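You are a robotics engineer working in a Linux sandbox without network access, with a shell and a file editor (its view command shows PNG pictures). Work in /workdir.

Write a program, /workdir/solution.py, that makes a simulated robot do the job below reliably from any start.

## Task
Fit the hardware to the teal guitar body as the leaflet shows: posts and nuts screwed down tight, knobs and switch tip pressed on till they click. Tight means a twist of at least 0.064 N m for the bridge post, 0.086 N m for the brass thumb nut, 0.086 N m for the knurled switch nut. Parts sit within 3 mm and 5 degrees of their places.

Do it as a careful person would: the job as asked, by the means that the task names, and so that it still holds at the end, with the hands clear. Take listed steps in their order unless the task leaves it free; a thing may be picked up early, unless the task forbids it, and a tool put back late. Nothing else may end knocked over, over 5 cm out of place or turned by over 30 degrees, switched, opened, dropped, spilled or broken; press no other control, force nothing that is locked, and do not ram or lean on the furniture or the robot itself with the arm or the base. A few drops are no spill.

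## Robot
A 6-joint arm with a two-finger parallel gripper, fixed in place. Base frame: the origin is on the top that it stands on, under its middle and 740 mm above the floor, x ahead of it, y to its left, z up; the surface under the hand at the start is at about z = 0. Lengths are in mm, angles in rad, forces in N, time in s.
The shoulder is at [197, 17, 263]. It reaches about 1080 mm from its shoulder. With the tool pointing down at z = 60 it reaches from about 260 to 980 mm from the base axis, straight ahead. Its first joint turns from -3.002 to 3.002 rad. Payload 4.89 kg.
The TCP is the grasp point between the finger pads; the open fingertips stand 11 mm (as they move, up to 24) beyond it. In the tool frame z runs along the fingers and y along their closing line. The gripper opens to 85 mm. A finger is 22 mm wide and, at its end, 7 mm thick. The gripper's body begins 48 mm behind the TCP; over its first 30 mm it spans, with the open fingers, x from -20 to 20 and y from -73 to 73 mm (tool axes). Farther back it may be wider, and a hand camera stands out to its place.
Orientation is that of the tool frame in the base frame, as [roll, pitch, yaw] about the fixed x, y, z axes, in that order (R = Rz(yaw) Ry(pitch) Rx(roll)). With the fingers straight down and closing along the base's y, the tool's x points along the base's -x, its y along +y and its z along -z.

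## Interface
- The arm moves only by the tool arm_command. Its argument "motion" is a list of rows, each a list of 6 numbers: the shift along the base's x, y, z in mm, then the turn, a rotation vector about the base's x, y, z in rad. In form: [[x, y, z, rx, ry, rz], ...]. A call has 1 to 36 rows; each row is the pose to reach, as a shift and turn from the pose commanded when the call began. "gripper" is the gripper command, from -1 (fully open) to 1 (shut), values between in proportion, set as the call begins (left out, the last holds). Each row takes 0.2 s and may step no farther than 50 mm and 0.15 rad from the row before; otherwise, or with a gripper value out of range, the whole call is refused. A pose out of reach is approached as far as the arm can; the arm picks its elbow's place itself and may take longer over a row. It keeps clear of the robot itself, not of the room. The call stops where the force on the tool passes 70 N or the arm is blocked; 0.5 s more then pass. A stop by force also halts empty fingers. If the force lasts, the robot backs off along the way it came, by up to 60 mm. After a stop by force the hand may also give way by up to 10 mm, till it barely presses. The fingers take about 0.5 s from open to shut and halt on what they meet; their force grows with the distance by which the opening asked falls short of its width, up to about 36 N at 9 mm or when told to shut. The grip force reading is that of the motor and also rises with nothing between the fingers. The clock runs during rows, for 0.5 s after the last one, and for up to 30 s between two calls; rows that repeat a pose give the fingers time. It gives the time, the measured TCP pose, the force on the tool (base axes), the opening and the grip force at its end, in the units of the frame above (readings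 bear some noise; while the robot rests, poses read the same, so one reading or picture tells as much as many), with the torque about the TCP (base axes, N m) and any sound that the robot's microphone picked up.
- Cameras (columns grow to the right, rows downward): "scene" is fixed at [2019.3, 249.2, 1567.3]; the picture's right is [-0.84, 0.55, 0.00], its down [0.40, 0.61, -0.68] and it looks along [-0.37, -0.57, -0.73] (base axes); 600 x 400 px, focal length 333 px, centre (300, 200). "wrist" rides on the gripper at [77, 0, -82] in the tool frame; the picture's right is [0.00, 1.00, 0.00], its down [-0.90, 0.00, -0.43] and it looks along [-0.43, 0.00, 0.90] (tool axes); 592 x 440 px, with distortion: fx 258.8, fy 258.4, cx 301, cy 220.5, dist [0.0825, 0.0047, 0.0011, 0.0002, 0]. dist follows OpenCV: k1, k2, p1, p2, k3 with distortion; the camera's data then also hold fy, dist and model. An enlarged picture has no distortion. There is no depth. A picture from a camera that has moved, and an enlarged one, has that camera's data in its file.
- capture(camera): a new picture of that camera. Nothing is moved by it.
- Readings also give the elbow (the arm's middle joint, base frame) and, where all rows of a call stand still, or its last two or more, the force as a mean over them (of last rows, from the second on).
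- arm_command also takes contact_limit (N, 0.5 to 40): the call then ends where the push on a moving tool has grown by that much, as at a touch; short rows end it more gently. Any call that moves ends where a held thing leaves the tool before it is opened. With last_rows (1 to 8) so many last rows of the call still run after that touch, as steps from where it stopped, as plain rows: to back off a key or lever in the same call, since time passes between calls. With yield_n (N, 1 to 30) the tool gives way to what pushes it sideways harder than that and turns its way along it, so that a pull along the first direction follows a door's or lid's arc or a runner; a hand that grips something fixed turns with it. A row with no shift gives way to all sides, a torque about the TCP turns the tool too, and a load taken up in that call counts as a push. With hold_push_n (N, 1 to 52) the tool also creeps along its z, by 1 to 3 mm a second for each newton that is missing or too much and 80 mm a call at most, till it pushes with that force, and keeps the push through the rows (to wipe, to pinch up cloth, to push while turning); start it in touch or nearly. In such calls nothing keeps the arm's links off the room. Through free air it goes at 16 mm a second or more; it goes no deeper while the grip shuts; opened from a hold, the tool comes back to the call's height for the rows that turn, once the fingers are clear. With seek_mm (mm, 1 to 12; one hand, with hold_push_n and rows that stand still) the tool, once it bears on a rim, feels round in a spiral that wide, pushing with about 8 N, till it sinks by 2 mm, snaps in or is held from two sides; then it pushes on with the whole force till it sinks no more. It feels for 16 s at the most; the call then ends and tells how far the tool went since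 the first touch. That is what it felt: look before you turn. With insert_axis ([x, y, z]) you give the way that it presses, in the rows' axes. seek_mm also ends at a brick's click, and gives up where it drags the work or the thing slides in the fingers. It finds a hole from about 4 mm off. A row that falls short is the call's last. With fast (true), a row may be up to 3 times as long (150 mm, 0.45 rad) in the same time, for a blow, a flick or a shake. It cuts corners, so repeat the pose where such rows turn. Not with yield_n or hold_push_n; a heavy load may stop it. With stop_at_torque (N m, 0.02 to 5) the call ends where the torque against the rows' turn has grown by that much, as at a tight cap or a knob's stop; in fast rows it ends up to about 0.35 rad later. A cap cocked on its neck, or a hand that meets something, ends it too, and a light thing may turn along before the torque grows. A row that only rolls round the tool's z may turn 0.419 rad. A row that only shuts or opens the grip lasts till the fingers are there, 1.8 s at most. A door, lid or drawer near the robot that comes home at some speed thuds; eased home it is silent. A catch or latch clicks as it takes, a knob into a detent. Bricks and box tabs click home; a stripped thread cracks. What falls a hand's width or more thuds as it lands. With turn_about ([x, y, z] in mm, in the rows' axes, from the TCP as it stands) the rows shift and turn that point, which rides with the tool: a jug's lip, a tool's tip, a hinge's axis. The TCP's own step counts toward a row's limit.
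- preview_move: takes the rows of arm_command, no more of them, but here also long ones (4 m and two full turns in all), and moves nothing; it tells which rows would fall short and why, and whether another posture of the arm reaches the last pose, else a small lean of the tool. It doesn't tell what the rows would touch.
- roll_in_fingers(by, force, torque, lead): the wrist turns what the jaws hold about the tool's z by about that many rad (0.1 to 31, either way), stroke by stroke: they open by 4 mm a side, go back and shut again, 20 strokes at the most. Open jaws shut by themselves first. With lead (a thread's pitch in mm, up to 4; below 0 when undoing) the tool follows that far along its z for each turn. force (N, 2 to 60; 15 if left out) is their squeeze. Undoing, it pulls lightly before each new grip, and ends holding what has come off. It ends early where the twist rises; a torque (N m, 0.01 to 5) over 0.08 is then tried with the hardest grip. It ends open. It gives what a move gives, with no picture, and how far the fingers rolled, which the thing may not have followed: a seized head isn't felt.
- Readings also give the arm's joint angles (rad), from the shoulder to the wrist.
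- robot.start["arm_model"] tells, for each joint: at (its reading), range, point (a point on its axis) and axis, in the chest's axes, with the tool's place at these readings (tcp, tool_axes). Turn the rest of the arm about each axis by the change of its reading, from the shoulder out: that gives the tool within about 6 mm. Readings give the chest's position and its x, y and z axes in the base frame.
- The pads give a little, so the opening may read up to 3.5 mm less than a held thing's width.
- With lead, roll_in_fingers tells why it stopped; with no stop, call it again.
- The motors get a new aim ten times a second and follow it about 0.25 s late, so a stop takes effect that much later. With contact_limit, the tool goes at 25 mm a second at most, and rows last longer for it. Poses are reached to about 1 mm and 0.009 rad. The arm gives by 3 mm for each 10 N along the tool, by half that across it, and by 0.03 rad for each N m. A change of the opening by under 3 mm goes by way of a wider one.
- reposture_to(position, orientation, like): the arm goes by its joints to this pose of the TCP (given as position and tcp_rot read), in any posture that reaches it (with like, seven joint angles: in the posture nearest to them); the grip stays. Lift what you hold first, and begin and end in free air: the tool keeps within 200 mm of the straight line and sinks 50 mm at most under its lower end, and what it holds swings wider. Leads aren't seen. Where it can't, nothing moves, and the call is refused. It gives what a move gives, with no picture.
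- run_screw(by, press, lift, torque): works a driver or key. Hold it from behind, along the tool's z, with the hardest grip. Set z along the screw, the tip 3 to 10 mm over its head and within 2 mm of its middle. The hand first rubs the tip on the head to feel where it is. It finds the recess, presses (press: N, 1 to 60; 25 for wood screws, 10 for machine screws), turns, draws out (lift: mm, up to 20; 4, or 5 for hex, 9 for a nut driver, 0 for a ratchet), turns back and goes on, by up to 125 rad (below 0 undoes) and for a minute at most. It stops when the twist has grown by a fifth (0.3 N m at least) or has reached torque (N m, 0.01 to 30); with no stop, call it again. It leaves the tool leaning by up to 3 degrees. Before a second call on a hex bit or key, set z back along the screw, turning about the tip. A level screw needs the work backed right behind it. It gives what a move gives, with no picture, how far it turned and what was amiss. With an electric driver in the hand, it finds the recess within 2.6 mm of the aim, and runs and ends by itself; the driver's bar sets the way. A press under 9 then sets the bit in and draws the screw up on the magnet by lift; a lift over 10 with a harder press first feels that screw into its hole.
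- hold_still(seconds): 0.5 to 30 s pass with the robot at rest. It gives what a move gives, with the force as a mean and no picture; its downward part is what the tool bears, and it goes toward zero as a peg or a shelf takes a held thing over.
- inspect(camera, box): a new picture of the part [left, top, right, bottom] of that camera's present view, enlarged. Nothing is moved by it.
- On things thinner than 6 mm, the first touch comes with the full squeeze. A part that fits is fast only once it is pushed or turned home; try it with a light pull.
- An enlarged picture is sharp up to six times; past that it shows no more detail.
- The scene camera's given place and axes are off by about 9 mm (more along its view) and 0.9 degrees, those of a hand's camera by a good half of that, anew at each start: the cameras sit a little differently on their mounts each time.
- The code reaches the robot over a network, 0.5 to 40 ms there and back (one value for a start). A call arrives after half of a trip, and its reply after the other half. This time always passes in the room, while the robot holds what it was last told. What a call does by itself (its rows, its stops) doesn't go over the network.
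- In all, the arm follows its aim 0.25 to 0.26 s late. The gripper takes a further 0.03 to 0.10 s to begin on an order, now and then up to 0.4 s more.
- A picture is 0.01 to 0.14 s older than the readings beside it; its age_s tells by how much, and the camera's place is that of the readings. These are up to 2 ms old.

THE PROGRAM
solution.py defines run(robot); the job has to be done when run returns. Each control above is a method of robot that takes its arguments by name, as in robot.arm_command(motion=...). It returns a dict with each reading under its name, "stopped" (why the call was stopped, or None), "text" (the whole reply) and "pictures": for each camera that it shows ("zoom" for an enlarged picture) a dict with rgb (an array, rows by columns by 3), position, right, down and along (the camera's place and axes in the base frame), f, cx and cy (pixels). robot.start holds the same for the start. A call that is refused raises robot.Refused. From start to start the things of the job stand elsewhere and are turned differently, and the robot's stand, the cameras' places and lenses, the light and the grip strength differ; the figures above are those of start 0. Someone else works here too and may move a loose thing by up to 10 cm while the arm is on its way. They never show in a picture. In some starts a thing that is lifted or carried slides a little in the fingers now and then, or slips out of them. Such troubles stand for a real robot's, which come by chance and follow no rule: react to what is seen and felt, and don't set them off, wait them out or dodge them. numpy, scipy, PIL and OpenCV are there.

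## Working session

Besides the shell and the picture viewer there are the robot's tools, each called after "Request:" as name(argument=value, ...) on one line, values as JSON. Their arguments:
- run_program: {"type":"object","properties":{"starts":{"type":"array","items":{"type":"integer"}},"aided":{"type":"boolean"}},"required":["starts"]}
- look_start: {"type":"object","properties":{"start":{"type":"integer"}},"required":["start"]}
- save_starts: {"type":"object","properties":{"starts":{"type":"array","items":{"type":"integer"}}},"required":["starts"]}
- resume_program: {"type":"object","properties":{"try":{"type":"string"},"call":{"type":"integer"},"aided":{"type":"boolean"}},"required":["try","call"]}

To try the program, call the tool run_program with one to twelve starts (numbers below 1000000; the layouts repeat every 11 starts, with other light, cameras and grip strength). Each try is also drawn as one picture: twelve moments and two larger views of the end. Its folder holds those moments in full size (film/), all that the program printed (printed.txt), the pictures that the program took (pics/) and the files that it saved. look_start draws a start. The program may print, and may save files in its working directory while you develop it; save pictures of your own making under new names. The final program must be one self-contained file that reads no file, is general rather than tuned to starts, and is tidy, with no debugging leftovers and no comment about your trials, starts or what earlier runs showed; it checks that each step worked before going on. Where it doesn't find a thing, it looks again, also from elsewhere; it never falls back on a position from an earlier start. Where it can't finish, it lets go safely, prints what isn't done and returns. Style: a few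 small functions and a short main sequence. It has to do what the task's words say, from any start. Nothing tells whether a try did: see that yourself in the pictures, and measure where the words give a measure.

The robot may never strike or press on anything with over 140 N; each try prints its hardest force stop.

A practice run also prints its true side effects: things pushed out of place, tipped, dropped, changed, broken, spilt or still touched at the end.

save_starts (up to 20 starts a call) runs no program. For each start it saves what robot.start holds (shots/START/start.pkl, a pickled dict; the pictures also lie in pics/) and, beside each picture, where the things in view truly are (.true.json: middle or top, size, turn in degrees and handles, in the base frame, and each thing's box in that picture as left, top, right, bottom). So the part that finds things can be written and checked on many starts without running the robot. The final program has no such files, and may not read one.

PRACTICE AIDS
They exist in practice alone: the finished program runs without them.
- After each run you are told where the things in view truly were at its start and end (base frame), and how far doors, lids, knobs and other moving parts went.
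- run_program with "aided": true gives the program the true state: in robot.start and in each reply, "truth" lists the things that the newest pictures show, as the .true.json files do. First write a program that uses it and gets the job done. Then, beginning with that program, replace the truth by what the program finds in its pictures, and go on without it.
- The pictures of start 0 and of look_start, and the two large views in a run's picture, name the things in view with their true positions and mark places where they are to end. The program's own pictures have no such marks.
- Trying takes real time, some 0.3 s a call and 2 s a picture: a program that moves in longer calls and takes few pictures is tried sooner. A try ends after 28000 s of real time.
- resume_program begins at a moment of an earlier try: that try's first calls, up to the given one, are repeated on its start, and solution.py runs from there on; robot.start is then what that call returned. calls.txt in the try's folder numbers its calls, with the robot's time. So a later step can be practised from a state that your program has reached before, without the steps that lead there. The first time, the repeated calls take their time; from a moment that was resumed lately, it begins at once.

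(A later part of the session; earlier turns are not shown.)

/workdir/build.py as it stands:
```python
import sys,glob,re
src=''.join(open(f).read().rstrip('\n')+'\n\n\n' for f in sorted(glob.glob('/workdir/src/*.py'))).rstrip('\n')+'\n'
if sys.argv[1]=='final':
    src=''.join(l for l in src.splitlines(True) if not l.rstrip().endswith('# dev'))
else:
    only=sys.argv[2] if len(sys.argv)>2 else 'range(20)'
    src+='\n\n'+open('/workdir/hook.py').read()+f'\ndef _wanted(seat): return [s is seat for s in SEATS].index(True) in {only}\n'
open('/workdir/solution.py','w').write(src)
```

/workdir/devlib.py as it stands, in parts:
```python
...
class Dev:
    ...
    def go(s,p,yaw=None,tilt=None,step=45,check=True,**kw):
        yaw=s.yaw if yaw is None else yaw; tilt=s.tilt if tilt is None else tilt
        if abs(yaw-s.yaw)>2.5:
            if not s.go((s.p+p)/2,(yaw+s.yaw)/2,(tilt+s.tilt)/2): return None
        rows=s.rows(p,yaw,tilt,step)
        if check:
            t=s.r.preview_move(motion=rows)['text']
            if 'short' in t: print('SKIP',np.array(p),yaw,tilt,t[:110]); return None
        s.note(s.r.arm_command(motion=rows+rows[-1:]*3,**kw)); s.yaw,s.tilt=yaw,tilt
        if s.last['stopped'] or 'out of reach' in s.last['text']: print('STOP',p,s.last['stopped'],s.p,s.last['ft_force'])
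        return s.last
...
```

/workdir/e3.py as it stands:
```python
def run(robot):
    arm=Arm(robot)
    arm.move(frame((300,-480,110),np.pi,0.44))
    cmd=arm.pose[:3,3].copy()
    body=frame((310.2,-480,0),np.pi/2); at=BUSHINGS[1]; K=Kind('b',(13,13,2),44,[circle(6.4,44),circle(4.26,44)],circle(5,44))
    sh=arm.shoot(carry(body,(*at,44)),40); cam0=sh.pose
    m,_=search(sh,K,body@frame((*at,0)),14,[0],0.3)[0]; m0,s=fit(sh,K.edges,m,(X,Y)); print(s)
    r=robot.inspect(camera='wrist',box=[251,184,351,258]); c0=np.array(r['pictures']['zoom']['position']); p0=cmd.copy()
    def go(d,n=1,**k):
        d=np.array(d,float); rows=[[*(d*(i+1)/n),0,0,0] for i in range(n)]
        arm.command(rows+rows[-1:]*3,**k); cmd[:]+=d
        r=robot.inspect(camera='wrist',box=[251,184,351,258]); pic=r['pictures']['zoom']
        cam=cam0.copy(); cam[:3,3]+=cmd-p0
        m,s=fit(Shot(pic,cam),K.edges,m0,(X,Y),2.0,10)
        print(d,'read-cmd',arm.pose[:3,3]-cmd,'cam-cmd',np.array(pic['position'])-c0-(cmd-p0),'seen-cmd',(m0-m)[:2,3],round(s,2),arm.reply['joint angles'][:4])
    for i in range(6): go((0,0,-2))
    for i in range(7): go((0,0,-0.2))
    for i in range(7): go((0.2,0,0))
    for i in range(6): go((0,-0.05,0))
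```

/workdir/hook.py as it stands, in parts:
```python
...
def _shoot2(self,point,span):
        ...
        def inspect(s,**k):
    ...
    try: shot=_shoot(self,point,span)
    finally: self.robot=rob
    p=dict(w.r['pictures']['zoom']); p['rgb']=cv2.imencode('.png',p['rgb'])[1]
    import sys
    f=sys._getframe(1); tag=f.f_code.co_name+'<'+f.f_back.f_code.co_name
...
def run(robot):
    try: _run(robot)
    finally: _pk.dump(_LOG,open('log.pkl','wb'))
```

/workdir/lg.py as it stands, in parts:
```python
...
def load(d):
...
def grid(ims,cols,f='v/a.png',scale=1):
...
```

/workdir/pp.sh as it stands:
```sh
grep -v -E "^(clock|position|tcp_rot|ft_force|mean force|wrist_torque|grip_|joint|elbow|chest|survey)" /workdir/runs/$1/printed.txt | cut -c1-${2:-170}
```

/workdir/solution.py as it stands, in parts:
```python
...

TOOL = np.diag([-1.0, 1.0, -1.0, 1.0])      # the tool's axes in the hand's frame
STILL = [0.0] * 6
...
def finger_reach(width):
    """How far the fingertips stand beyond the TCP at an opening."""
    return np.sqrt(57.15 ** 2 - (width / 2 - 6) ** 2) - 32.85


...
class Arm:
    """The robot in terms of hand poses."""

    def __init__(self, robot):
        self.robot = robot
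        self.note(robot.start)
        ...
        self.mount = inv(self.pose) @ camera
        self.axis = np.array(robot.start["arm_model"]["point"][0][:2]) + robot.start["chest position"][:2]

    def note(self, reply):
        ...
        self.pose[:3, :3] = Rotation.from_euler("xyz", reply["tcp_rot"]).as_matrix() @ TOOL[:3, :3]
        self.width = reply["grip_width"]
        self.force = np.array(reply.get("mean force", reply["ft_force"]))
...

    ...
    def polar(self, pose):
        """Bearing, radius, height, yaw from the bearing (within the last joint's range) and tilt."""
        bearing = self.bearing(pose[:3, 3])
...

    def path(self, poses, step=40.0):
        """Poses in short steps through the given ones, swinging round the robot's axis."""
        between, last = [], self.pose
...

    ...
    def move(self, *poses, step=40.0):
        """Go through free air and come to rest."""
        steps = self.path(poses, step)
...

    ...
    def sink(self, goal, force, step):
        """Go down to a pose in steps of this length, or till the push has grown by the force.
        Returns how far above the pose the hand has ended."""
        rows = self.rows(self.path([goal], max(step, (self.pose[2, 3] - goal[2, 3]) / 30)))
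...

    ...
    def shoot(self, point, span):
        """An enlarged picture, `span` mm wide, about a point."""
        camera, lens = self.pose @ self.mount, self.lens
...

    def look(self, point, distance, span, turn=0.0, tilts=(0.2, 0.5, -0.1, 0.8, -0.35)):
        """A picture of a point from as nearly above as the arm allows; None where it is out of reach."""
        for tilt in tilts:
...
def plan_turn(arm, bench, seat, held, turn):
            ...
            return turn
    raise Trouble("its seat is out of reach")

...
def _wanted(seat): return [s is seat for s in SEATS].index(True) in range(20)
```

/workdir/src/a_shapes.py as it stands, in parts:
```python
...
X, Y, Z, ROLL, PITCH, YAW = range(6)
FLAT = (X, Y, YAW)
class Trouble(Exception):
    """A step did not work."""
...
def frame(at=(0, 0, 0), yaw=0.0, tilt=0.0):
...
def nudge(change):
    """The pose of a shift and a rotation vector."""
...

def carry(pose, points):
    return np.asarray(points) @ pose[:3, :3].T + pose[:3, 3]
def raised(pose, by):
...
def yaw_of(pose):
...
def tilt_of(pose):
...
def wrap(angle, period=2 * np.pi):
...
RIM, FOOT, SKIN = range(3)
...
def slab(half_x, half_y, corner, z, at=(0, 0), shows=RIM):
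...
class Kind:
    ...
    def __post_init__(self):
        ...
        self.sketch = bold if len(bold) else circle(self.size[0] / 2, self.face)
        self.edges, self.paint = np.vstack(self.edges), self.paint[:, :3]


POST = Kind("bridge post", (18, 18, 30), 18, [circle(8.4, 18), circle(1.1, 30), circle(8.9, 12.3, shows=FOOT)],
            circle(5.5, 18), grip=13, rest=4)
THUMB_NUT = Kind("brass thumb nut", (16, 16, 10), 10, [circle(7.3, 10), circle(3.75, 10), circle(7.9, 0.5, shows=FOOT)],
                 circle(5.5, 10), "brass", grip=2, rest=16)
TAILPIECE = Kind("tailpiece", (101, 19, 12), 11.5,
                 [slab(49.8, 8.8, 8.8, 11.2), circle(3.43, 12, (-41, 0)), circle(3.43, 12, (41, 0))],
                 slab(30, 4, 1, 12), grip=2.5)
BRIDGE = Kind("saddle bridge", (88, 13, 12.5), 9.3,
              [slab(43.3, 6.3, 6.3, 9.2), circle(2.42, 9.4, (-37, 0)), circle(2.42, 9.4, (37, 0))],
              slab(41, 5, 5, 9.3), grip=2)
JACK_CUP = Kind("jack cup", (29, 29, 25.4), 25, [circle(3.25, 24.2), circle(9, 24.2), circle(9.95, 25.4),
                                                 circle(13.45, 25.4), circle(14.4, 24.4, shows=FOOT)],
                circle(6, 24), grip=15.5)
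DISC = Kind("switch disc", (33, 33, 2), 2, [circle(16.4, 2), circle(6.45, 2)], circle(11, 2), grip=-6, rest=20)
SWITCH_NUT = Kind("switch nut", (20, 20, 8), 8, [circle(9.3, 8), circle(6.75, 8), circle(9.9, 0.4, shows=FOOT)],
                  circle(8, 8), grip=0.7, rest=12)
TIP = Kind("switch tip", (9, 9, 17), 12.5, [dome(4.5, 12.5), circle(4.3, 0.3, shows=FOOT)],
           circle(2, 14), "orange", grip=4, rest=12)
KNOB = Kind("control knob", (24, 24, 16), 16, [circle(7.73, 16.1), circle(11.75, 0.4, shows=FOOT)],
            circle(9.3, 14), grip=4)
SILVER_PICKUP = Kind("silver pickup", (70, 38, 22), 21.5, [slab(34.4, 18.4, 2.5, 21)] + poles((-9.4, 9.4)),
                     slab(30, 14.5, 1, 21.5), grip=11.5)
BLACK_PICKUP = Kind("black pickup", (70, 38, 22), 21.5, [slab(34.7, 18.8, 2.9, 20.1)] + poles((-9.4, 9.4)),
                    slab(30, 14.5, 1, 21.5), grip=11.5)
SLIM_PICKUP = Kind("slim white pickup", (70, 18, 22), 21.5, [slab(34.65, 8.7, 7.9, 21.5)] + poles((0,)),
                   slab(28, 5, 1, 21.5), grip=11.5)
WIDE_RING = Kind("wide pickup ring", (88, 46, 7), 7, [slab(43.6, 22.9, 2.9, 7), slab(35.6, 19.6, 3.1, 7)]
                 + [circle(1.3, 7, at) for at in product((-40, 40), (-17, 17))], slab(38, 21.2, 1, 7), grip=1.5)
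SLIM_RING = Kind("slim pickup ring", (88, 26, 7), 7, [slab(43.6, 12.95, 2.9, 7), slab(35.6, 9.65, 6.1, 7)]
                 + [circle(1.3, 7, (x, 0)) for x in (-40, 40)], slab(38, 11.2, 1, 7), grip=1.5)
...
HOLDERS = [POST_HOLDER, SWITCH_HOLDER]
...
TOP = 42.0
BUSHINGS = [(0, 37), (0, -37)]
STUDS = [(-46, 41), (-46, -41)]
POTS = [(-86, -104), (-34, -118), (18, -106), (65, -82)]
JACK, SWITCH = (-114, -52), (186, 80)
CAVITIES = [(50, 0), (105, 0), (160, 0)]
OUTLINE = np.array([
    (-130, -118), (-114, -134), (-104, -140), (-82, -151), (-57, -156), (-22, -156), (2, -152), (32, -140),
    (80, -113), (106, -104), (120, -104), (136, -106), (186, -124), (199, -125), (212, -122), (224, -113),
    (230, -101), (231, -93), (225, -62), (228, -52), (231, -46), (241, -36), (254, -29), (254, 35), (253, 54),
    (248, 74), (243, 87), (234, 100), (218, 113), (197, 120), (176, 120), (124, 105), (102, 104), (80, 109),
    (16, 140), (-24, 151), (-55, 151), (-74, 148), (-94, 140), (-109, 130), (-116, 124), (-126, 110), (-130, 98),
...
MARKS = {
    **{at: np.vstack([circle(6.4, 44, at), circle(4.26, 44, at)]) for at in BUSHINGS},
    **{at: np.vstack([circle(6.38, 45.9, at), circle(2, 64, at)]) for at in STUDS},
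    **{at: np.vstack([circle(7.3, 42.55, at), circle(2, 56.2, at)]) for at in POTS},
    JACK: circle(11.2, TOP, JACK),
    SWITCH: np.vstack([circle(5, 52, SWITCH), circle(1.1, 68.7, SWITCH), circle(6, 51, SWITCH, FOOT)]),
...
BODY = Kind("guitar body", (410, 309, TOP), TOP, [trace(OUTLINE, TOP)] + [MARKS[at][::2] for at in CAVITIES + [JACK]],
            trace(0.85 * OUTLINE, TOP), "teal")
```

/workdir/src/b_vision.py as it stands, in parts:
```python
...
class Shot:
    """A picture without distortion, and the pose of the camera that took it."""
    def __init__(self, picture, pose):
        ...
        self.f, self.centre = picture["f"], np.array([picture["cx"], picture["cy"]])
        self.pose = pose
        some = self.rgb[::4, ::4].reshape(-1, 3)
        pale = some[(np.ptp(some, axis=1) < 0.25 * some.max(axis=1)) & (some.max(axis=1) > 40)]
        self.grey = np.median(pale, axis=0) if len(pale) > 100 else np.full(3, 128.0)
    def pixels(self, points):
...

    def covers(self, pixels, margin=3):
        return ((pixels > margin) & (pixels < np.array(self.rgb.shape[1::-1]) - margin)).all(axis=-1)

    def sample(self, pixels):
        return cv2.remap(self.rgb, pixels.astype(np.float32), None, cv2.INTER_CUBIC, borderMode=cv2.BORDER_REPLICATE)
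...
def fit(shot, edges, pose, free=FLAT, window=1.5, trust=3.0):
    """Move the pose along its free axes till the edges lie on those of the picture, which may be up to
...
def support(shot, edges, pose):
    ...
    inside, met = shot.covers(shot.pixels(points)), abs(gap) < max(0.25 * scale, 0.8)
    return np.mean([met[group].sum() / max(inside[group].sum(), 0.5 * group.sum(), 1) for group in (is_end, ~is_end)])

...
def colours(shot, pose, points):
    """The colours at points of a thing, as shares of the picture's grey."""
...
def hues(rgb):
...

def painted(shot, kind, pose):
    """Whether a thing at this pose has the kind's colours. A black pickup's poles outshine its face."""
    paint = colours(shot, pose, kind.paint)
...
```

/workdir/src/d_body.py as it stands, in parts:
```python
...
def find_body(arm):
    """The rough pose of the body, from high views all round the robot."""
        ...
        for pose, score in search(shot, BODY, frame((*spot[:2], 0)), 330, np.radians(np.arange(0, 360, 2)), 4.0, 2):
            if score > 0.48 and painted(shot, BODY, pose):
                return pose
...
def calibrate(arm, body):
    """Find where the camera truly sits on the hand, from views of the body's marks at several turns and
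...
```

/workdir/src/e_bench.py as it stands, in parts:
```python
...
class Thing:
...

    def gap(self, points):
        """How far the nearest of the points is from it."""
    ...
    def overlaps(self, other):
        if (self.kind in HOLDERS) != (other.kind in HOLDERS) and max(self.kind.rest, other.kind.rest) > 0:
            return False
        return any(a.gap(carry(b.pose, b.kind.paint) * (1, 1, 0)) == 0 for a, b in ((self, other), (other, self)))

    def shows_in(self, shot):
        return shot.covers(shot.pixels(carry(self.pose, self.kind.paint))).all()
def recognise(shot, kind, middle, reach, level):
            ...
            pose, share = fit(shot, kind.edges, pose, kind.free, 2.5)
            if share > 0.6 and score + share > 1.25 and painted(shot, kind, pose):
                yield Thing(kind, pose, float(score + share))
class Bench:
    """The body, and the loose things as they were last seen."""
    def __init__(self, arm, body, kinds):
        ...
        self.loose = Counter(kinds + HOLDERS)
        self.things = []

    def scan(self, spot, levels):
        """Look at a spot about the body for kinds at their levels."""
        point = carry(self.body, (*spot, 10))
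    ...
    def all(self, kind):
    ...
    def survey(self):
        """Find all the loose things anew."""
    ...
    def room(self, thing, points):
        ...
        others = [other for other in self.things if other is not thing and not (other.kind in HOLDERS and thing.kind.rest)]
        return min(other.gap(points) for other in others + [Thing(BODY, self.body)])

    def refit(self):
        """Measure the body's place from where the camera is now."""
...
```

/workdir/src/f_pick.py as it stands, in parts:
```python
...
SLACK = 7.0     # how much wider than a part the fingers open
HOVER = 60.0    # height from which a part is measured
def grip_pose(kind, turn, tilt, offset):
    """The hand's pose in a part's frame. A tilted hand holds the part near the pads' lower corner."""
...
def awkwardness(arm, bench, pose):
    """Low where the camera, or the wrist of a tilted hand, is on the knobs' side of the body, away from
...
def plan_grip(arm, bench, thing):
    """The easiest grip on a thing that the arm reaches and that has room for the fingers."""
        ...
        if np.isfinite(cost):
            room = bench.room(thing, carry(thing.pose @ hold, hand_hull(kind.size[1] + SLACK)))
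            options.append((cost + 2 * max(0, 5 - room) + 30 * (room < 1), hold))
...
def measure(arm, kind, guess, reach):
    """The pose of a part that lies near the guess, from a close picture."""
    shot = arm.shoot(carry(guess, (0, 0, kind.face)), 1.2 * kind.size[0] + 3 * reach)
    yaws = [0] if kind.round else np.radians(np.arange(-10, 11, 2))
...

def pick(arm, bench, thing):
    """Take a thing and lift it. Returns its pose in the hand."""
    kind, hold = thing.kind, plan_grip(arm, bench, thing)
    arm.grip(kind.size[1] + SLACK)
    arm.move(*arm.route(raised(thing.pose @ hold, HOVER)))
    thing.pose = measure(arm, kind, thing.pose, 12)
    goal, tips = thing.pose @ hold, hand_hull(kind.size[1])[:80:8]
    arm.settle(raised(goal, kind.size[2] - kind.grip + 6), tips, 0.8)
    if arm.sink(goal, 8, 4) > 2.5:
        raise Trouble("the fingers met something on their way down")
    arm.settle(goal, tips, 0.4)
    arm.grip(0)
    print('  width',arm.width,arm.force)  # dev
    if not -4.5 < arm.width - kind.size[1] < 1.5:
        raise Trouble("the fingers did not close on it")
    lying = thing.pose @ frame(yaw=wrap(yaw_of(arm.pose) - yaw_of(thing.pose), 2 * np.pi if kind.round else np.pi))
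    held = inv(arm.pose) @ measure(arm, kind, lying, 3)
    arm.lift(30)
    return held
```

```bash
cd /workdir && python - <<'E'
s=open('src/a_shapes.py').read()
s=s.replace('''def carry(pose, points):''','''def change_of(pose):
    return np.r_[pose[:3, 3], Rotation.from_matrix(pose[:3, :3]).as_rotvec()]


def carry(pose, points):''')
s=s.replace('''        self.edges, self.paint = np.vstack(self.edges), self.paint[:, :3]
''','''        self.edges, self.paint = np.vstack(self.edges), self.paint[:, :3]
        length, width, height = self.size
        rim = slab(length / 2, width / 2, width / 2 if self.round else 1, 0)[::2, :3]
        self.hull = np.vstack([rim, rim + (0, 0, height)])
''')
open('src/a_shapes.py','w').write(s)

s=open('src/b_vision.py').read()
s=s.replace('''        self.pose = pose
        some''','''        self.pose = pose
        self.clear = np.pad(np.ones(np.array(self.rgb.shape[:2]) - 8, np.uint8), 4)
        some''')
a=s.index('    def covers('); b=s.index('    def sample(')
s=s[:a]+'''    def hide(self, points):
        """Leave out what lies behind a convex thing."""
        cv2.fillConvexPoly(self.clear, cv2.convexHull(self.pixels(points).clip(-9999, 9999).astype(np.int32)), 0)

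    def covers(self, pixels):
        column, row = np.moveaxis(np.clip(pixels, 0, np.array(self.clear.shape[::-1]) - 1).astype(int), -1, 0)
        return self.clear[row, column] > 0

'''+s[b:]
s=s.replace("max(inside[group].sum(), 0.5 * group.sum(), 1)","max(inside[group].sum(), min(0.4 * group.sum(), 50), 1)")
s=s.replace('''def painted(shot, kind, pose):
    """Whether a thing at this pose has the kind's colours. A black pickup's poles outshine its face."""''','''def painted(shot, kind, pose):
    """The share of a thing at this pose that has the kind's hue. A black pickup's poles outshine its face."""''')
s=s.replace("            return False\n    return np.mean(hues(paint) == kind.hue) > 0.5","            return 0.0\n    return np.mean(hues(paint) == kind.hue)")
open('src/b_vision.py','w').write(s)

s=open('src/d_body.py').read()
s=s.replace("score > 0.48 and painted(shot, BODY, pose)","score > 0.42 and painted(shot, BODY, pose) > 0.7")
open('src/d_body.py','w').write(s)
E
cat > src/c_arm.py <<'E'
# ---------------------------------------------------------------- moving

TOOL = np.diag([-1.0, 1.0, -1.0, 1.0])      # the tool's axes in the hand's frame
CRUISE = 150.0                              # a height of the TCP at which hand and load clear everything


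def finger_reach(width):
    """How far the fingertips stand beyond the TCP at an opening."""
    return np.sqrt(57.15 ** 2 - (width / 2 - 6) ** 2) - 32.85


def hand_hull(width):
    """Points on the outside of each finger and of each finger's links, at an opening."""
    finger = [(0, 0), (3.5, 0), (7, 0), (7, 8), (13, 9), (13, 20), (13, 33), (0, 38)]
    links = [(0, 38), (13, 33), (36, 40), (45, 65), (0, 65)]
    return [np.array([(x, side * (width / 2 + out), z - finger_reach(width))
                      for x in np.linspace(-half, half, 5) for out, z in profile])
            for side in (-1, 1) for profile, half in ((finger, 11), (links, 19))]


class Arm:
    """The robot in terms of hand poses.

    Its joints move in notches of most of a mm. So `aim`, the pose that it is told to hold, is averaged over
    the readings after short moves, while `pose` is where the hand is."""

    def __init__(self, robot):
        self.robot, self.sounds = robot, []
        self.note(robot.start)
        self.lens = robot.start["pictures"]["wrist"]
        camera = frame(self.lens["position"])
        camera[:3, :3] = Rotation.from_matrix(np.c_[self.lens["right"], self.lens["down"], self.lens["along"]]).as_matrix()
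        self.mount = inv(self.pose) @ camera
        self.axis = np.array(robot.start["arm_model"]["point"][0][:2]) + robot.start["chest position"][:2]

    def note(self, reply):
        self.pose = frame(reply["position"])
        self.pose[:3, :3] = Rotation.from_euler("xyz", reply["tcp_rot"]).as_matrix() @ TOOL[:3, :3]
        self.aim, self.readings = self.pose, 1
        self.width, self.stopped, self.text = reply["grip_width"], reply.get("stopped"), reply["text"]
        self.force = np.array(reply.get("mean force", reply["ft_force"]))
        self.reply = reply  # dev

    def command(self, poses, **options):
        short, readings = norm(poses[-1][:3, 3] - self.aim[:3, 3]) < 20, self.readings
        self.note(self.robot.arm_command(motion=self.rows(poses), **options))
        miss = change_of(inv(poses[-1]) @ self.pose)
        if short and not self.stopped and norm(miss[:3]) < 2.5:
            self.readings = min(readings + 1, 4)
            self.aim = poses[-1] @ nudge(miss / self.readings)

    def rows(self, poses):
        turns = [Rotation.from_matrix(pose[:3, :3] @ self.aim[:3, :3].T).as_rotvec() for pose in poses]
        return [np.r_[pose[:3, 3] - self.aim[:3, 3], turn].tolist() for pose, turn in zip(poses, turns)]

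    def bearing(self, point):
        return np.arctan2(point[1] - self.axis[1], point[0] - self.axis[0])

    def polar(self, pose):
        """Bearing, radius, height, yaw from the bearing (within the last joint's range) and tilt."""
        bearing, radius = self.bearing(pose[:3, 3]), norm(pose[:2, 3] - self.axis)
        lag = np.arcsin(133 / max(radius, 250))
        return np.array([bearing, radius, pose[2, 3], wrap(yaw_of(pose) - bearing + lag) - lag, tilt_of(pose)])

    def path(self, poses, step=40.0):
        """Poses in short steps through the given ones, swinging round the robot's axis."""
        between, last = [], self.aim
        for pose in poses:
            start, change = self.polar(last), self.polar(pose) - self.polar(last)
            way = np.hypot(change[0] * max(start[1], start[1] + change[1]), norm(change[1:3]))
            count = int(max(way / step, np.hypot(change[0] + change[3], change[4]) / 0.12)) + 1
            for share in np.arange(1, count) / count:
                bearing, radius, z, yaw, tilt = start + share * change
                at = self.axis + radius * np.array([np.cos(bearing), np.sin(bearing)])
                between.append(frame((*at, z), bearing + yaw, tilt))
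            between.append(pose)
            last = pose
        return between

    def route(self, goal):
        """The way to a pose, over everything that lies between."""
        height = max(CRUISE, min(self.aim[2, 3], goal[2, 3]))
        return [raised(pose, height - pose[2, 3]) for pose in (self.aim, goal) if pose[2, 3] < height - 2] + [goal]

    def reaches(self, poses):
        steps = self.path(poses)
        stride = len(steps) // 30 + 1
        chosen = [pose for k, pose in enumerate(steps) if k % stride == 0 or any(pose is goal for goal in poses)]
        try:
            return "short" not in self.robot.preview_move(motion=self.rows(chosen))["text"]
        except self.robot.Refused:
            return False

    def move(self, *poses, step=40.0):
        """Go through free air and come to rest."""
        steps = self.path(poses, step)
        while steps:
            some, steps = steps[:22], steps[22:]
            self.command(some + some[-1:] * 3)
            if self.stopped or "out of reach" in self.text:
                raise Trouble(f"a move ended early ({self.stopped or 'out of reach'})")

    def settle(self, goal, stops):
        """Come down to a pose with so many stops on the last mm, which average out the notches."""
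        for k in reversed(range(stops)):
            self.move(raised(goal, 1.7 * k))

    def sink(self, goal, force, step):
        """Go down to a pose in steps of this length, or till the push has grown by the force.
        Returns how far above the pose the hand has ended."""
        steps = self.path([goal], max(step, norm(self.aim[:3, 3] - goal[:3, 3]) / 30))
        self.command(steps + [goal] * 2, contact_limit=force)
        return self.pose[2, 3] - goal[2, 3]

    def lift(self, by, step=10.0):
        self.move(raised(self.aim, by), step=step)

    def grip(self, width):
        aim, readings = self.aim, self.readings
        self.command([aim] * 4, gripper=1 - 2 * min(width, 85) / 85)
        self.aim, self.readings = aim, readings

    def shoot(self, point, span):
        """An enlarged picture, `span` mm wide, about a point."""
        camera, lens = self.pose @ self.mount, self.lens
        seen = carry(inv(camera), point)
        ray = seen[:2] / seen[2]
        middle = np.array([lens["cx"], lens["cy"]]) + lens["f"] * ray * (1 + lens.get("dist", [0])[0] * ray @ ray)
        size = np.array(lens["rgb"].shape[1::-1], float)
        half = size / 2 * np.clip(span * lens["f"] / seen[2] / size[0], 1 / 6, 0.98)
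        middle = np.clip(middle, half, size - half)
        box = np.r_[middle - half, middle + half].tolist()
        shot = Shot(self.robot.inspect(camera="wrist", box=box)["pictures"]["zoom"], camera)
        for points in hand_hull(self.width):
            shot.hide(carry(self.pose, points))
        return shot

    def look(self, point, distance, span, turn=0.0, tilts=(0.2, 0.5, -0.1, 0.8, -0.35)):
        """A picture of a point from as nearly above as the arm allows; None where it is out of reach."""
        for tilt in tilts:
            pose = frame(point, self.bearing(point) + turn, tilt) @ frame(distance * np.array([-0.2, 0, 0.98]))
            way = self.route(pose @ frame(-self.mount[:3, 3]))
            if self.reaches(way):
                self.move(*way)
                return self.shoot(point, span)
        return None
E
python - <<'E'
s=open('/workdir/src/e_bench.py').read()
a=s.index('    def gap('); b=s.index('    def shows_in(')
s=s[:a]+'''    def gaps(self, points):
        """How far each of the points is from it."""
        local, (length, width, height) = carry(inv(self.pose), points), self.kind.size
        if self.kind is BODY:
            side = [-cv2.pointPolygonTest(OUTLINE.astype(np.float32), tuple(point), True) for point in local[:, :2]]
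        elif self.kind.round:
            side = norm(local[:, :2], axis=1) - width / 2
        else:
            side = norm(np.maximum(abs(local[:, :2]) - (length / 2, width / 2), 0), axis=1)
        return np.hypot(np.maximum(side, 0), np.maximum(local[:, 2] - height, 0))

    def overlaps(self, other):
        if (self.kind in HOLDERS) != (other.kind in HOLDERS) and max(self.kind.rest, other.kind.rest) > 0:
            return False
        return any(a.gaps(carry(b.pose, b.kind.paint) * (1, 1, 0)).min() == 0 for a, b in ((self, other), (other, self)))

'''+s[b:]
s=s.replace("and painted(shot, kind, pose):","and painted(shot, kind, pose) > 0.5:")
s=s.replace("        self.things = []\n\n    def scan","        self.things = []\n        self.marks = np.vstack(list(MARKS.values()))\n\n    def scan")
s=s.replace("min(other.gap(points) for","min(other.gaps(points).min() for")
a=s.index('    def refit(')
s=s[:a]+'''    def mount(self, thing):
        """Note a part, in the body's frame, as fitted: its edges replace the marks that it hides."""
        edges, turn = thing.kind.edges[thing.kind.edges[:, 6] == RIM], thing.pose[:3, :3]
        edges = np.c_[carry(thing.pose, edges[:, :3]), edges[:, 3:6] @ turn.T, edges[:, 6]]
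        self.marks = np.vstack([self.marks[thing.gaps(self.marks[:, :3]) > 2], edges])
        self.loose[thing.kind] -= 1

    def relocate(self):
        """Find the body anew."""
        rough = find_body(self.arm)
        shot = self.arm.look(carry(rough, (30, -25, TOP)), 230, 300, tilts=(0.4, 0.2, 0.6))
        pose, share = fit(shot, self.marks, raised(rough, self.body[2, 3]), FLAT, 5.0, 10.0) if shot else (rough, 0)
        print('  relocate',pose[:3,3],np.degrees(yaw_of(pose)),share)  # dev
        if share < 0.5:
            raise Trouble("the body's marks were not seen")
        self.body = pose
'''
open('/workdir/src/e_bench.py','w').write(s)

s=open('/workdir/src/f_pick.py').read()
s=s.replace("carry(thing.pose @ hold, hand_hull(kind.size[1] + SLACK))","carry(thing.pose @ hold, np.vstack(hand_hull(kind.size[1] + SLACK)))")
a=s.index('def pick(')
s=s[:a]+'''def pick(arm, bench, thing):
    """Take a thing and lift it. Returns its pose in the hand."""
    kind, hold = thing.kind, plan_grip(arm, bench, thing)
    arm.grip(kind.size[1] + SLACK)
    arm.move(*arm.route(raised(thing.pose @ hold, HOVER)))
    pose = measure(arm, kind, thing.pose, 12)
    arm.settle(raised(pose @ hold, kind.size[2] - kind.grip + 5), 2)
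    if arm.sink(pose @ hold, 8, 4) > 2:
        raise Trouble("the fingers met something on their way down")
    measure(arm, kind, pose, 2)
    arm.grip(0)
    print('  width',arm.width,arm.force,arm.pose[:3,3]-(pose@hold)[:3,3])  # dev
    if not -4 < arm.width - kind.size[1] < 1.5:
        raise Trouble("the fingers did not close on it")
    pose = pose @ frame(yaw=wrap(yaw_of(arm.pose) - yaw_of(pose), 2 * np.pi if kind.round else np.pi))
    held = inv(arm.pose) @ measure(arm, kind, pose @ frame(yaw=0 if kind.round else yaw_of(inv(pose) @ arm.pose) // np.pi * 0), 3)
    arm.lift(30)
    return held
'''
s=s.replace('''    pose = pose @ frame(yaw=wrap(yaw_of(arm.pose) - yaw_of(pose), 2 * np.pi if kind.round else np.pi))
    held = inv(arm.pose) @ measure(arm, kind, pose @ frame(yaw=0 if kind.round else yaw_of(inv(pose) @ arm.pose) // np.pi * 0), 3)
''','''    held = inv(arm.pose) @ measure(arm, kind, frame(pose[:3, 3], yaw_of(arm.pose)), 3)
''')
s=s.replace("shot = arm.shoot(carry(guess, (0, 0, kind.face)), 1.2 * kind.size[0] + 3 * reach)","shot = arm.shoot(carry(guess, (0, 0, kind.face)), 1.35 * kind.size[0] + 2.5 * reach + 5)")
open('/workdir/src/f_pick.py','w').write(s)
E
cat > src/g_place.py <<'E'
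# ---------------------------------------------------------------- fitting

TWIST = 0.15    # N m to which posts and nuts are tightened


@dataclass(eq=False)
class Seat:
    kind: Kind
    at: tuple           # in the body's frame
    entry: float        # height of the part's underside when it meets its mate
    rests: float        # when it has gone as far as it goes freely
    home: float         # and in the end
    lead: float = 0.0   # pitch of its thread
    clicks: bool = False


SEATS = [
    *(Seat(POST, at, 44, 37, 32, lead=1.25) for at in BUSHINGS),
    Seat(TAILPIECE, (-46, 0), 64, 46, 46),
    *(Seat(THUMB_NUT, at, 64, 63.5, 58, lead=1.0) for at in STUDS),
    Seat(JACK_CUP, JACK, TOP, 22, 22),
    Seat(BRIDGE, (0, 0), 62, 50, 50),
    Seat(DISC, SWITCH, 52, TOP, TOP),
    Seat(SWITCH_NUT, SWITCH, 52, 50, 44, lead=1.0),
    *(Seat(kind, at, TOP, 32, 32) for kind, at in zip((SILVER_PICKUP, SLIM_PICKUP, BLACK_PICKUP), CAVITIES)),
    *(Seat(kind, at, 54, TOP, TOP) for kind, at in zip((WIDE_RING, SLIM_RING, WIDE_RING), CAVITIES)),
    Seat(TIP, SWITCH, 68.7, 62, 59, clicks=True),
    *(Seat(KNOB, at, 56.2, 48, 45, clicks=True) for at in POTS),
]


def plan_turn(arm, bench, seat, held):
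    """The yaw on the body that the part is to have: the easiest for a round one, else the nearest to its own."""
    def hand(turn):
        return bench.body @ frame((*seat.at, seat.home), turn) @ inv(held)

    if seat.kind.round:
        turns = sorted(np.radians(np.arange(0, 360, 15)), key=lambda turn: awkwardness(arm, bench, hand(turn)))
    else:
        turns = sorted((np.pi / 2, -np.pi / 2), key=lambda turn: abs(wrap(yaw_of(hand(turn)) - yaw_of(arm.pose))))
    for turn in turns:
        if arm.reaches(arm.route(raised(hand(turn), HOVER)) + [hand(turn)]):
            return turn
    raise Trouble("its seat is out of reach")


def in_hand(arm, kind, held):
    """The part's pose in the hand, where it may have slid."""
    if arm.width < kind.size[1] - 4:
        raise Trouble("it slipped out of the fingers")
    pose = arm.pose @ held
    shot = arm.shoot(carry(pose, (0, 0, kind.face)), 1.35 * kind.size[0] + 15)
    seen, share = fit(shot, kind.edges, pose, kind.free, 1.0)
    print('  in hand',held[:3,3],change_of(inv(pose)@seen),round(share,2),arm.width)  # dev
    if share > 0.6 and norm(seen[:3, 3] - pose[:3, 3]) < 0.3:
        return inv(arm.pose) @ seen
    for free in ((X,Y,Z), (X,Y,Z,PITCH)):  # dev
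        p,s=fit(shot,kind.edges,pose,free,3); print('  SLID',change_of(inv(pose)@p),round(s,2))  # dev
    guesses = [pose @ frame((x, 0, z), 0, tilt) for x, z, tilt in product((-4, 0, 4), (-6, -3, 0), (-0.15, 0, 0.15))]
    seen, share = max((fit(shot, kind.edges, guess, (X, Z, PITCH), 2.5) for guess in guesses), key=lambda found: found[1])
    print('  SLID best',change_of(inv(pose)@seen),round(share,2))  # dev
    if share < 0.5:
        raise Trouble("it has turned in the fingers")
    return inv(arm.pose) @ seen


def sight_seat(arm, bench, seat, held):
    """The body's pose as it shows from beside the seat, past the held part."""
    shot = arm.shoot(carry(bench.body, (*seat.at, TOP)), 200)
    shot.hide(carry(arm.pose @ held, seat.kind.hull))
    body, share = fit(shot, bench.marks, bench.body, (X, Y), 2.0)
    print('  body',change_of(inv(bench.body)@body)[:2],round(share,2))  # dev
    if share < 0.4 or norm(body[:3, 3] - bench.body[:3, 3]) > 2:
        raise Trouble("the body has moved")
    return body


def insert(arm, bench, seat, held):
    """Bring the held part to its seat and let it down onto its mate. Returns the part's pose there."""
    kind, turn = seat.kind, plan_turn(arm, bench, seat, held)
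    summit = 68.7 if seat.at == SWITCH else seat.entry
    view = bench.body @ frame((*seat.at, summit + 40), turn) @ frame((20 + 25 * tilt_of(arm.pose), 0, 0)) @ inv(held)
    arm.move(*arm.route(view))
    held = in_hand(arm, kind, held)
    target = sight_seat(arm, bench, seat, held) @ frame((*seat.at, 0), turn)
    hand = target @ inv(held)

    def tell(tag):  # dev
        p=inv(target)@arm.pose@held; print('  ',tag,p[:3,3],arm.force,arm.reply['wrist_torque'],arm.width,(arm.stopped or '')[:40])  # dev
    arm.move(raised(hand, summit + 10))
    arm.settle(raised(hand, seat.entry + 2), 3)
    tell('above')  # dev
    lowest = max(seat.rests - 1.5, TOP + 1 - kind.grip + (2 if kind is DISC else 0)) if kind in (DISC, JACK_CUP) else seat.rests - 1.5
    short = arm.sink(raised(hand, lowest), 10, 1.2)
    tell('sunk')  # dev
    if short > 3.5:
        print('  STUCK')  # dev
        raise Trouble("it did not go onto its mate")
    if seat.clicks:
        for force in (15,25,35):
            arm.sink(raised(hand, seat.home - force/3), force, 0.7)
            tell('pressed')  # dev
            if 'click' in arm.text: break
    return target


def screw_down(arm, seat, target):
    """Turn a part that sits on its thread till it is tight."""
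    kind = seat.kind
    if tilt_of(arm.pose) > 0.05:
        arm.grip(kind.size[1] + SLACK)
        hand = raised(frame(target[:3, 3], yaw_of(target) + np.pi), seat.rests) @ grip_pose(kind, 0, 0, 0)
        arm.lift(40)
        arm.move(raised(hand, 40))
        arm.settle(raised(hand, 12), 2)
        arm.sink(hand, 8, 3)
    for _ in range(6):
        arm.note(arm.robot.roll_in_fingers(by=20, force=20, torque=TWIST, lead=seat.lead))
        print('  rolled',arm.reply['fingers rolled'],(inv(target)@arm.pose)[:3,3]-grip_pose(kind,0,0,0)[:3,3],arm.stopped)  # dev
        if arm.stopped and "twist" in arm.stopped:
            return
    raise Trouble("it did not get tight")


def check(arm, bench, seat, target):
    """Look whether the part is home. Returns its pose in the body's frame."""
    home = raised(target, seat.home)
    arm.move(raised(frame(arm.aim[:3, 3], yaw_of(arm.aim), tilt_of(arm.aim)), 45), step=12)
    pose = measure(arm, seat.kind, home, 4)
    if norm(pose[:3, 3] - home[:3, 3]) > 1.8 or abs(yaw_of(inv(home) @ pose)) > 0.05:
        raise Trouble("it is not home")
    return frame((*seat.at, seat.home)) if seat.kind.round else inv(bench.body) @ pose


def install(arm, bench, seat):
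    kind = seat.kind
    if not bench.all(kind):
        bench.survey()
    if not bench.all(kind):
        raise Trouble("it was not found")
    thing = bench.all(kind)[0]
    held = pick(arm, bench, thing)
    bench.things.remove(thing)
    target = insert(arm, bench, seat, held)
    if seat.lead:
        screw_down(arm, seat, target)
    else:
        arm.grip(kind.size[1] + SLACK)
    bench.mount(Thing(kind, check(arm, bench, seat, target)))


def run(robot):
    arm = Arm(robot)
    bench = Bench(arm, calibrate(arm, find_body(arm)), [seat.kind for seat in SEATS])
    print('body',bench.body[:3,3],np.degrees(yaw_of(bench.body)))  # dev
    for seat in SEATS:
        if not _wanted(seat): continue  # dev
        for _ in range(2):
            print(seat.kind.name, seat.at, arm.reply['clock'])  # dev
            try:
                install(arm, bench, seat)
                break
            except Trouble as trouble:
                print("TROUBLE", trouble)
                arm.shoot(carry(arm.pose,(0,0,-30)),150)  # dev
                arm.grip(max(arm.width, seat.kind.size[1]) + SLACK)
                arm.lift(80)
                arm.shoot(carry(arm.pose,(0,0,-100)),250)  # dev
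                bench.things = []
E
cat >> hook.py <<'E'
_STD={'clock','position','tcp_rot','ft_force','mean force','wrist_torque','grip_width','grip_force','joint angles','elbow','chest position','chest axes',"joints allow a turn about the tool's z of",'fingers rolled','strokes','stopped'}
_note=Arm.note
def _note2(self,reply):
    _note(self,reply)
    if reply.get('clock',0)>0:
        for l in reply['text'].splitlines():
            if l.split(':')[0] not in _STD and 'force on the tool changed' not in l: print('   >>',reply['clock'],l[:150])
Arm.note=_note2
E
python - <<'E'
s=open('/workdir/hook.py').read()
s=s.replace("    finally: _pk.dump(_LOG,open('log.pkl','wb'))","    finally:\n        _pk.dump(_LOG,open('log.pkl','wb')); print('\\n'*1+'.'*1500)")
open('/workdir/hook.py','w').write(s)
E
python build.py dev && python -c "import solution"
```

```text
(no output)
```

Request:
run_program(starts=[0,4], aided=true)

```text
start 0: the program crashed; ended at 524 s after 166 calls; force stops 0; side effects: none; picture: runs/020_start0/film.png
truly, at the start (base frame, mm): black pickup middle [426.0, -169.0, 11.0], turned 95.0 degrees; wide pickup ring middle [313.0, -147.0, 4.0], turned 88.0 degrees; slim white pickup middle [452.0, -58.0, 11.0], turned 97.0 degrees; slim pickup ring middle [341.0, -82.0, 4.0], turned 97.0 degrees; silver pickup middle [425.0, 6.0, 11.0], turned 87.0 degrees; wide pickup ring middle [296.0, -17.0, 4.0], turned 82.0 degrees; saddle bridge middle [423.0, -689.0, 6.0], turned 98.0 degrees; tailpiece middle [397.0, -754.0, 6.0], turned 71.0 degrees; jack cup middle [465.0, -813.0, 13.0], turned 116.0 degrees; switch disc middle [190.0, -116.0, 21.0], turned 86.0 degrees; bridge post middle [154.0, -767.0, 19.0], turned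 99.0 degrees; bridge post middle [147.0, -726.0, 19.0], turned 99.0 degrees; brass thumb nut middle [160.0, -809.0, 21.0], turned 99.0 degrees; control knob middle [304.0, -681.0, 8.0], turned 89.0 degrees; control knob middle [233.0, -769.0, 8.0], turned 112.0 degrees; control knob middle [231.0, -822.0, 8.0], turned 54.0 degrees
truly, at the end (base frame, mm): black pickup middle [426.0, -169.0, 11.0], turned 95.0 degrees; wide pickup ring middle [313.0, -147.0, 4.0], turned 88.0 degrees; slim white pickup middle [452.0, -58.0, 11.0], turned 97.0 degrees; slim pickup ring middle [341.0, -82.0, 4.0], turned 97.0 degrees; silver pickup middle [425.0, 6.0, 11.0], turned 87.0 degrees; wide pickup ring middle [296.0, -17.0, 4.0], turned 82.0 degrees; tailpiece middle [310.0, -525.0, 52.0], turned 90.0 degrees; switch disc middle [190.0, -116.0, 21.0], turned 86.0 degrees; knurled switch nut middle [193.0, -68.0, 16.0], turned 86.0 degrees; switch tip middle [196.0, -26.0, 21.0], turned 86.0 degrees; short tone bar middle [310.0, 392.0, 7.0], turned -180.0 degrees; switch parts holder middle [193.0, -74.0, 12.0], turned 86.0 degrees
.....................................................................................................................................................................................................................................................................................................................................................................................................................................................................................................................................................................................................................................................................................................................................................................
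Traceback (most recent call last):
  File "solution.py", line 884, in run
    install(arm, bench, seat)
    ~~~~~~~^^^^^^^^^^^^^^^^^^
  File "solution.py", line 861, in install
    bench.survey()
    ~~~~~~~~~~~~^^
  File "solution.py", line 626, in survey
    self.scan(spot, [(kind, level) for kind in self.missing() for level in {kind.rest, 0}])
    ~~~~~~~~~^^^^^^^^^^^^^^^^^^^^^^^^^^^^^^^^^^^^^^^^^^^^^^^^^^^^^^^^^^^^^^^^^^^^^^^^^^^^^^
  File "solution.py", line 604, in scan
    shot = self.arm.look(point, 330, 390)
  File "solution.py", line 485, in look
    self.move(*way)
    ~~~~~~~~~^^^^^^
  File "solution.py", line 442, in move
    raise Trouble(f"a move ended early ({self.stopped or 'out of reach'})")
<run_path>.Trouble: a move ended early (stopped in row 23: the arm was blocked (upper arm on something outside); the commanded pose is now the measured one)

During handling of the above exception, another exception occurred:

Traceback (most recent call last):
  File "solution.py", line 919, in run
    try: _run(robot)
         ~~~~^^^^^^^
  File "solution.py", line 890, in run
    arm.lift(80)
    ~~~~~~~~^^^^
  File "solution.py", line 457, in lift
    self.move(raised(self.aim, by), step=step)
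    ~~~~~~~~~^^^^^^^^^^^^^^^^^^^^^^^^^^^^^^^^^
  File "solution.py", line 442, in move
    raise Trouble(f"a move ended early ({self.stopped or 'out of reach'})")
<run_path>.Trouble: a move ended early (stopped in row 4: the arm was blocked (upper arm on something outside); the commanded pose is now the measured one)

start 4: the program crashed; ended at 180 s after 79 calls; force stops 0; side effects: none; picture: runs/020_start4/film.png
truly, at the start (base frame, mm): black pickup middle [199.0, 404.0, 11.0], turned -172.0 degrees; wide pickup ring middle [226.0, 281.0, 4.0], turned -179.0 degrees; slim white pickup middle [130.0, 392.0, 11.0], turned -169.0 degrees; silver pickup middle [50.0, 389.0, 11.0], turned -163.0 degrees; saddle bridge middle [744.0, 350.0, 6.0], turned -180.0 degrees; tailpiece middle [806.0, 346.0, 6.0], turned 168.0 degrees; jack cup middle [905.0, 347.0, 13.0], turned -172.0 degrees; bridge post middle [689.0, 57.0, 19.0], turned -177.0 degrees; bridge post middle [647.0, 55.0, 19.0], turned -177.0 degrees; control knob middle [727.0, 270.0, 8.0], turned -174.0 degrees; control knob middle [808.0, 196.0, 8.0], turned 162.0 degrees; control knob middle [870.0, 208.0, 8.0], turned 173.0 degrees; teal guitar body middle [479.0, 262.0, 35.0], turned 180.0 degrees
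truly, at the end (base frame, mm): black pickup middle [199.0, 404.0, 11.0], turned -172.0 degrees; wide pickup ring middle [226.0, 281.0, 4.0], turned -179.0 degrees; slim white pickup middle [130.0, 392.0, 11.0], turned -169.0 degrees; slim pickup ring middle [119.0, 288.0, 4.0], turned 178.0 degrees; silver pickup middle [50.0, 389.0, 11.0], turned -163.0 degrees; wide pickup ring middle [42.0, 267.0, 4.0], turned -176.0 degrees; saddle bridge middle [744.0, 350.0, 6.0], turned -180.0 degrees; tailpiece middle [806.0, 346.0, 6.0], turned 168.0 degrees; switch disc middle [181.0, 157.0, 21.0], turned -175.0 degrees; knurled switch nut middle [133.0, 152.0, 16.0], turned -175.0 degrees; switch tip middle [91.0, 149.0, 21.0], turned -175.0 degrees; short tone bar middle [-342.0, 260.0, 7.0], turned -90.0 degrees; long tone bar middle [-382.0, 260.0, 7.0], turned -90.0 degrees; switch parts holder middle [139.0, 153.0, 12.0], turned -175.0 degrees
.....................................................................................................................................................................................................................................................................................................................................................................................................................................................................................................................................................................................................................................................................................................................................................................
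Traceback (most recent call last):
  File "solution.py", line 884, in run
    install(arm, bench, seat)
    ~~~~~~~^^^^^^^^^^^^^^^^^^
  File "solution.py", line 861, in install
    bench.survey()
    ~~~~~~~~~~~~^^
  File "solution.py", line 626, in survey
    self.scan(spot, [(kind, level) for kind in self.missing() for level in {kind.rest, 0}])
    ~~~~~~~~~^^^^^^^^^^^^^^^^^^^^^^^^^^^^^^^^^^^^^^^^^^^^^^^^^^^^^^^^^^^^^^^^^^^^^^^^^^^^^^
  File "solution.py", line 604, in scan
    shot = self.arm.look(point, 330, 390)
  File "solution.py", line 485, in look
    self.move(*way)
    ~~~~~~~~~^^^^^^
  File "solution.py", line 442, in move
    raise Trouble(f"a move ended early ({self.stopped or 'out of reach'})")
<run_path>.Trouble: a move ended early (stopped in row 21: the arm was blocked (upper arm on something outside); the commanded pose is now the measured one)

During handling of the above exception, another exception occurred:

Traceback (most recent call last):
  File "solution.py", line 919, in run
    try: _run(robot)
         ~~~~^^^^^^^
  File "solution.py", line 890, in run
    arm.lift(80)
    ~~~~~~~~^^^^
  File "solution.py", line 457, in lift
    self.move(raised(self.aim, by), step=step)
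    ~~~~~~~~~^^^^^^^^^^^^^^^^^^^^^^^^^^^^^^^^^
  File "solution.py", line 442, in move
    raise Trouble(f"a move ended early ({self.stopped or 'out of reach'})")
<run_path>.Trouble: a move ended early (stopped in row 3: the arm was blocked (upper arm on something outside); the commanded pose is now the measured one)
```

```bash
cd /workdir; cat > pp.sh <<'E'
grep -v -E "^(\.\.\.|survey)" /workdir/runs/$1/printed.txt | cut -c1-${2:-150}
E
bash pp.sh 020_start0 | head -70;  bash pp.sh 020_start4 | head -8; python -c "
from lg import *
for r in ('020_start0','020_start4'):
  L=load(r)
  print([(i,e['point'].round().tolist()) for i,e in enumerate(L) if 'scan' in e['tag']])
grid([e['pic']['rgb'] for e in L if 'scan' in e['tag']]+[cv2.imread('runs/020_start0/film/'+sorted(__import__('os').listdir('runs/020_start0/film'))[-1])[...,::-1],cv2.imread('runs/020_start4/film/'+sorted(__import__('os').listdir('runs/020_start4/film'))[-1])[...,::-1]],4,scale=0.6)
"
```

```text
body [ 310.22 -480.02    0.19] 89.97236220990519
bridge post (0, 37) 37.8
  grip 0 0.0 yaw 180 tilt -0.0 [ 0.    0.   37.22]
  measure [ 0.15 -0.31  0.  ] -0.0 0.74
  measure [ 0.11 -0.03  0.  ] -0.0 0.86
  width 17.6 [0.1  0.24 0.12] [ 0.61 -1.46  1.58]
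  measure [0.16 1.41 0.  ] -0.0 0.8
  in hand [  0.92   0.01 -38.8 ] [-0.08  0.08  0.   -0.    0.    0.  ] 0.73 17.6
  body [-0.03 -0.11] 0.83
   above [-0.38 -0.11 46.01] [0.11 0.   0.1 ] [0.02, -0.04, 0.03] 17.6 
   sunk [ 0.08 -0.37 36.91] [ 0.  -0.4  0.5] [-0.03, -0.02, -0.01] 17.6 stopped in row 10: the force on the tool
  rolled 19.722 [-0.57 -0.34 33.39] None
  rolled 5.637 [ 0.03 -0.54 32.59] the twist at the wrist rose to the torque asked for
  measure [ 0.23 -0.32  0.  ] 0.0 0.74
bridge post (0, -37) 240.0
  grip 0 0.0 yaw 180 tilt -0.0 [ 0.    0.   37.22]
  measure [-0.07 -0.73  0.  ] -0.0 0.77
  measure [0.19 0.02 0.  ] -0.0 0.85
  width 17.5 [-0.01 -0.13  0.14] [ 0.69  0.59 -0.92]
  measure [-0.25 -0.65  0.  ] -0.0 0.84
  in hand [  0.44   0.07 -36.3 ] [ 0.02 -0.    0.   -0.    0.   -0.  ] 0.92 17.5
  body [ 0.28 -0.2 ] 0.85
   above [-0.4  -0.07 46.31] [ 0.03 -0.04 -0.17] [-0.04, -0.01, -0.02] 17.5 
   sunk [ 0.08 -0.35 36.91] [-0.4 -0.7  0.8] [-0.01, 0.0, -0.05] 17.5 stopped in row 10: the force on the tool
  rolled 19.548 [-0.47  0.14 31.79] None
  rolled 5.445 [ 0.13 -0.16 30.99] the twist at the wrist rose to the torque asked for
  measure [-0.08 -0.72  0.  ] 0.0 0.67
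tailpiece (-46, 0) 367.6
  grip 0 0.3 yaw 161 tilt -0.0 [ 0.    0.   26.69]
  measure [ 0.05 -0.07  0.  ] -0.06 0.94
  measure [-0.17 -0.07  0.  ] 0.05 0.71
  width 18.9 [-0.11 -0.05  0.45] [ 0.94 -0.61  0.41]
  measure [0.04 0.25 0.  ] -0.18 0.67
  in hand [  1.18   0.07 -27.1 ] [ 0.  0.  0. -0. -0.  0.] 0.64 18.9
  body [ 0.88 -0.71] 0.82
   above [ 0.44  0.44 66.21] [-0.12 -0.15 -0.87] [-0.02, 0.02, -0.04] 18.9 
   sunk [ 0.57  0.79 63.51] [0.8 0.8 0.5] [0.02, -0.03, -0.03] 18.9 stopped in row 6: the force on the tool 
  STUCK
TROUBLE it did not go onto its mate
tailpiece (-46, 0) 396.9
   >> 520.6 the upper arm leant on something, up to 80 N
   >> 520.6 hardest press of base, trunk or arm so far: 79 N
   >> 520.6 stops so far: 1
   >> 520.6 stopped in row 23: the arm was blocked (upper arm on something outside); the commanded pose is now the measured one
TROUBLE a move ended early (stopped in row 23: the arm was blocked (upper arm on something outside); the commanded pose is now the measured one)
   >> 522.2 hardest press of base, trunk or arm so far: 79 N
   >> 522.2 stops so far: 1
   >> 524.2 the upper arm leant on something, up to 98 N
   >> 524.2 hardest press of base, trunk or arm so far: 97 N
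   >> 524.2 stops so far: 2
   >> 524.2 stopped in row 4: the arm was blocked (upper arm on something outside); the commanded pose is now the measured one

Traceback (most recent call last):
  File "solution.py", line 884, in run
    install(arm, bench, seat)
    ~~~~~~~^^^^^^^^^^^^^^^^^^
  File "solution.py", line 861, in install
    bench.survey()
    ~~~~~~~~~~~~^^
  File "solution.py", line 626, in survey
    self.scan(spot, [(kind, level) for kind in self.missing() for level in {kind.rest, 0}])
    ~~~~~~~~~^^^^^^^^^^^^^^^^^^^^^^^^^^^^^^^^^^^^^^^^^^^^^^^^^^^^^^^^^^^^^^^^^^^^^^^^^^^^^^
  File "solution.py", line 604, in scan
    shot = self.arm.look(point, 330, 390)
  File "solution.py", line 485, in look
    self.move(*way)
    ~~~~~~~~~^^^^^^
  File "solution.py", line 442, in move
    raise Trouble(f"a move ended early ({self.stopped or 'out of reach'})")
<run_path>.Trouble: a move ended early (stopped in row 23: the arm was blocked (upper arm on something outside); the commanded pose is now the measure
body [530.19 259.89   0.04] -179.83969662097823
bridge post (0, 37) 37.7
   >> 176.7 the upper arm leant on something, up to 30 N
   >> 176.7 stops so far: 1
   >> 176.7 stopped in row 21: the arm was blocked (upper arm on something outside); the commanded pose is now the measured one
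TROUBLE a move ended early (stopped in row 21: the arm was blocked (upper arm on something outside); the commanded pose is now the measured one)
   >> 178.1 the upper arm leant on something, up to 12 N
   >> 178.1 stops so far: 1
[(6, [370.0, -770.0, 10.0]), (7, [160.0, -770.0, 10.0]), (8, [210.0, -100.0, 10.0]), (9, [390.0, -80.0, 10.0]), (29, [370.0, -770.0, 10.0]), (30, [160.0, -770.0, 10.0]), (31, [210.0, -100.0, 10.0]), (32, [390.0, -80.0, 10.0]), (33, [10.0, -740.0, 10.0]), (34, [280.0, 40.0, 10.0]), (35, [260.0, -910.0, 10.0]), (36, [350.0, -520.0, 10.0]), (37, [290.0, -310.0, 10.0]), (38, [110.0, -480.0, 10.0]), (39, [110.0, -280.0, 10.0]), (40, [530.0, -630.0, 10.0]), (41, [530.0, -380.0, 10.0]), (42, [530.0, -150.0, 10.0])]
[(6, [820.0, 321.0, 10.0]), (7, [821.0, 111.0, 10.0]), (8, [150.0, 159.0, 10.0]), (9, [130.0, 339.0, 10.0]), (10, [791.0, -39.0, 10.0]), (11, [10.0, 228.0, 10.0]), (12, [960.0, 211.0, 10.0]), (13, [570.0, 300.0, 10.0]), (14, [360.0, 239.0, 10.0]), (15, [531.0, 60.0, 10.0]), (16, [331.0, 59.0, 10.0]), (17, [680.0, 480.0, 10.0]), (18, [430.0, 480.0, 10.0]), (19, [200.0, 479.0, 10.0])]
```

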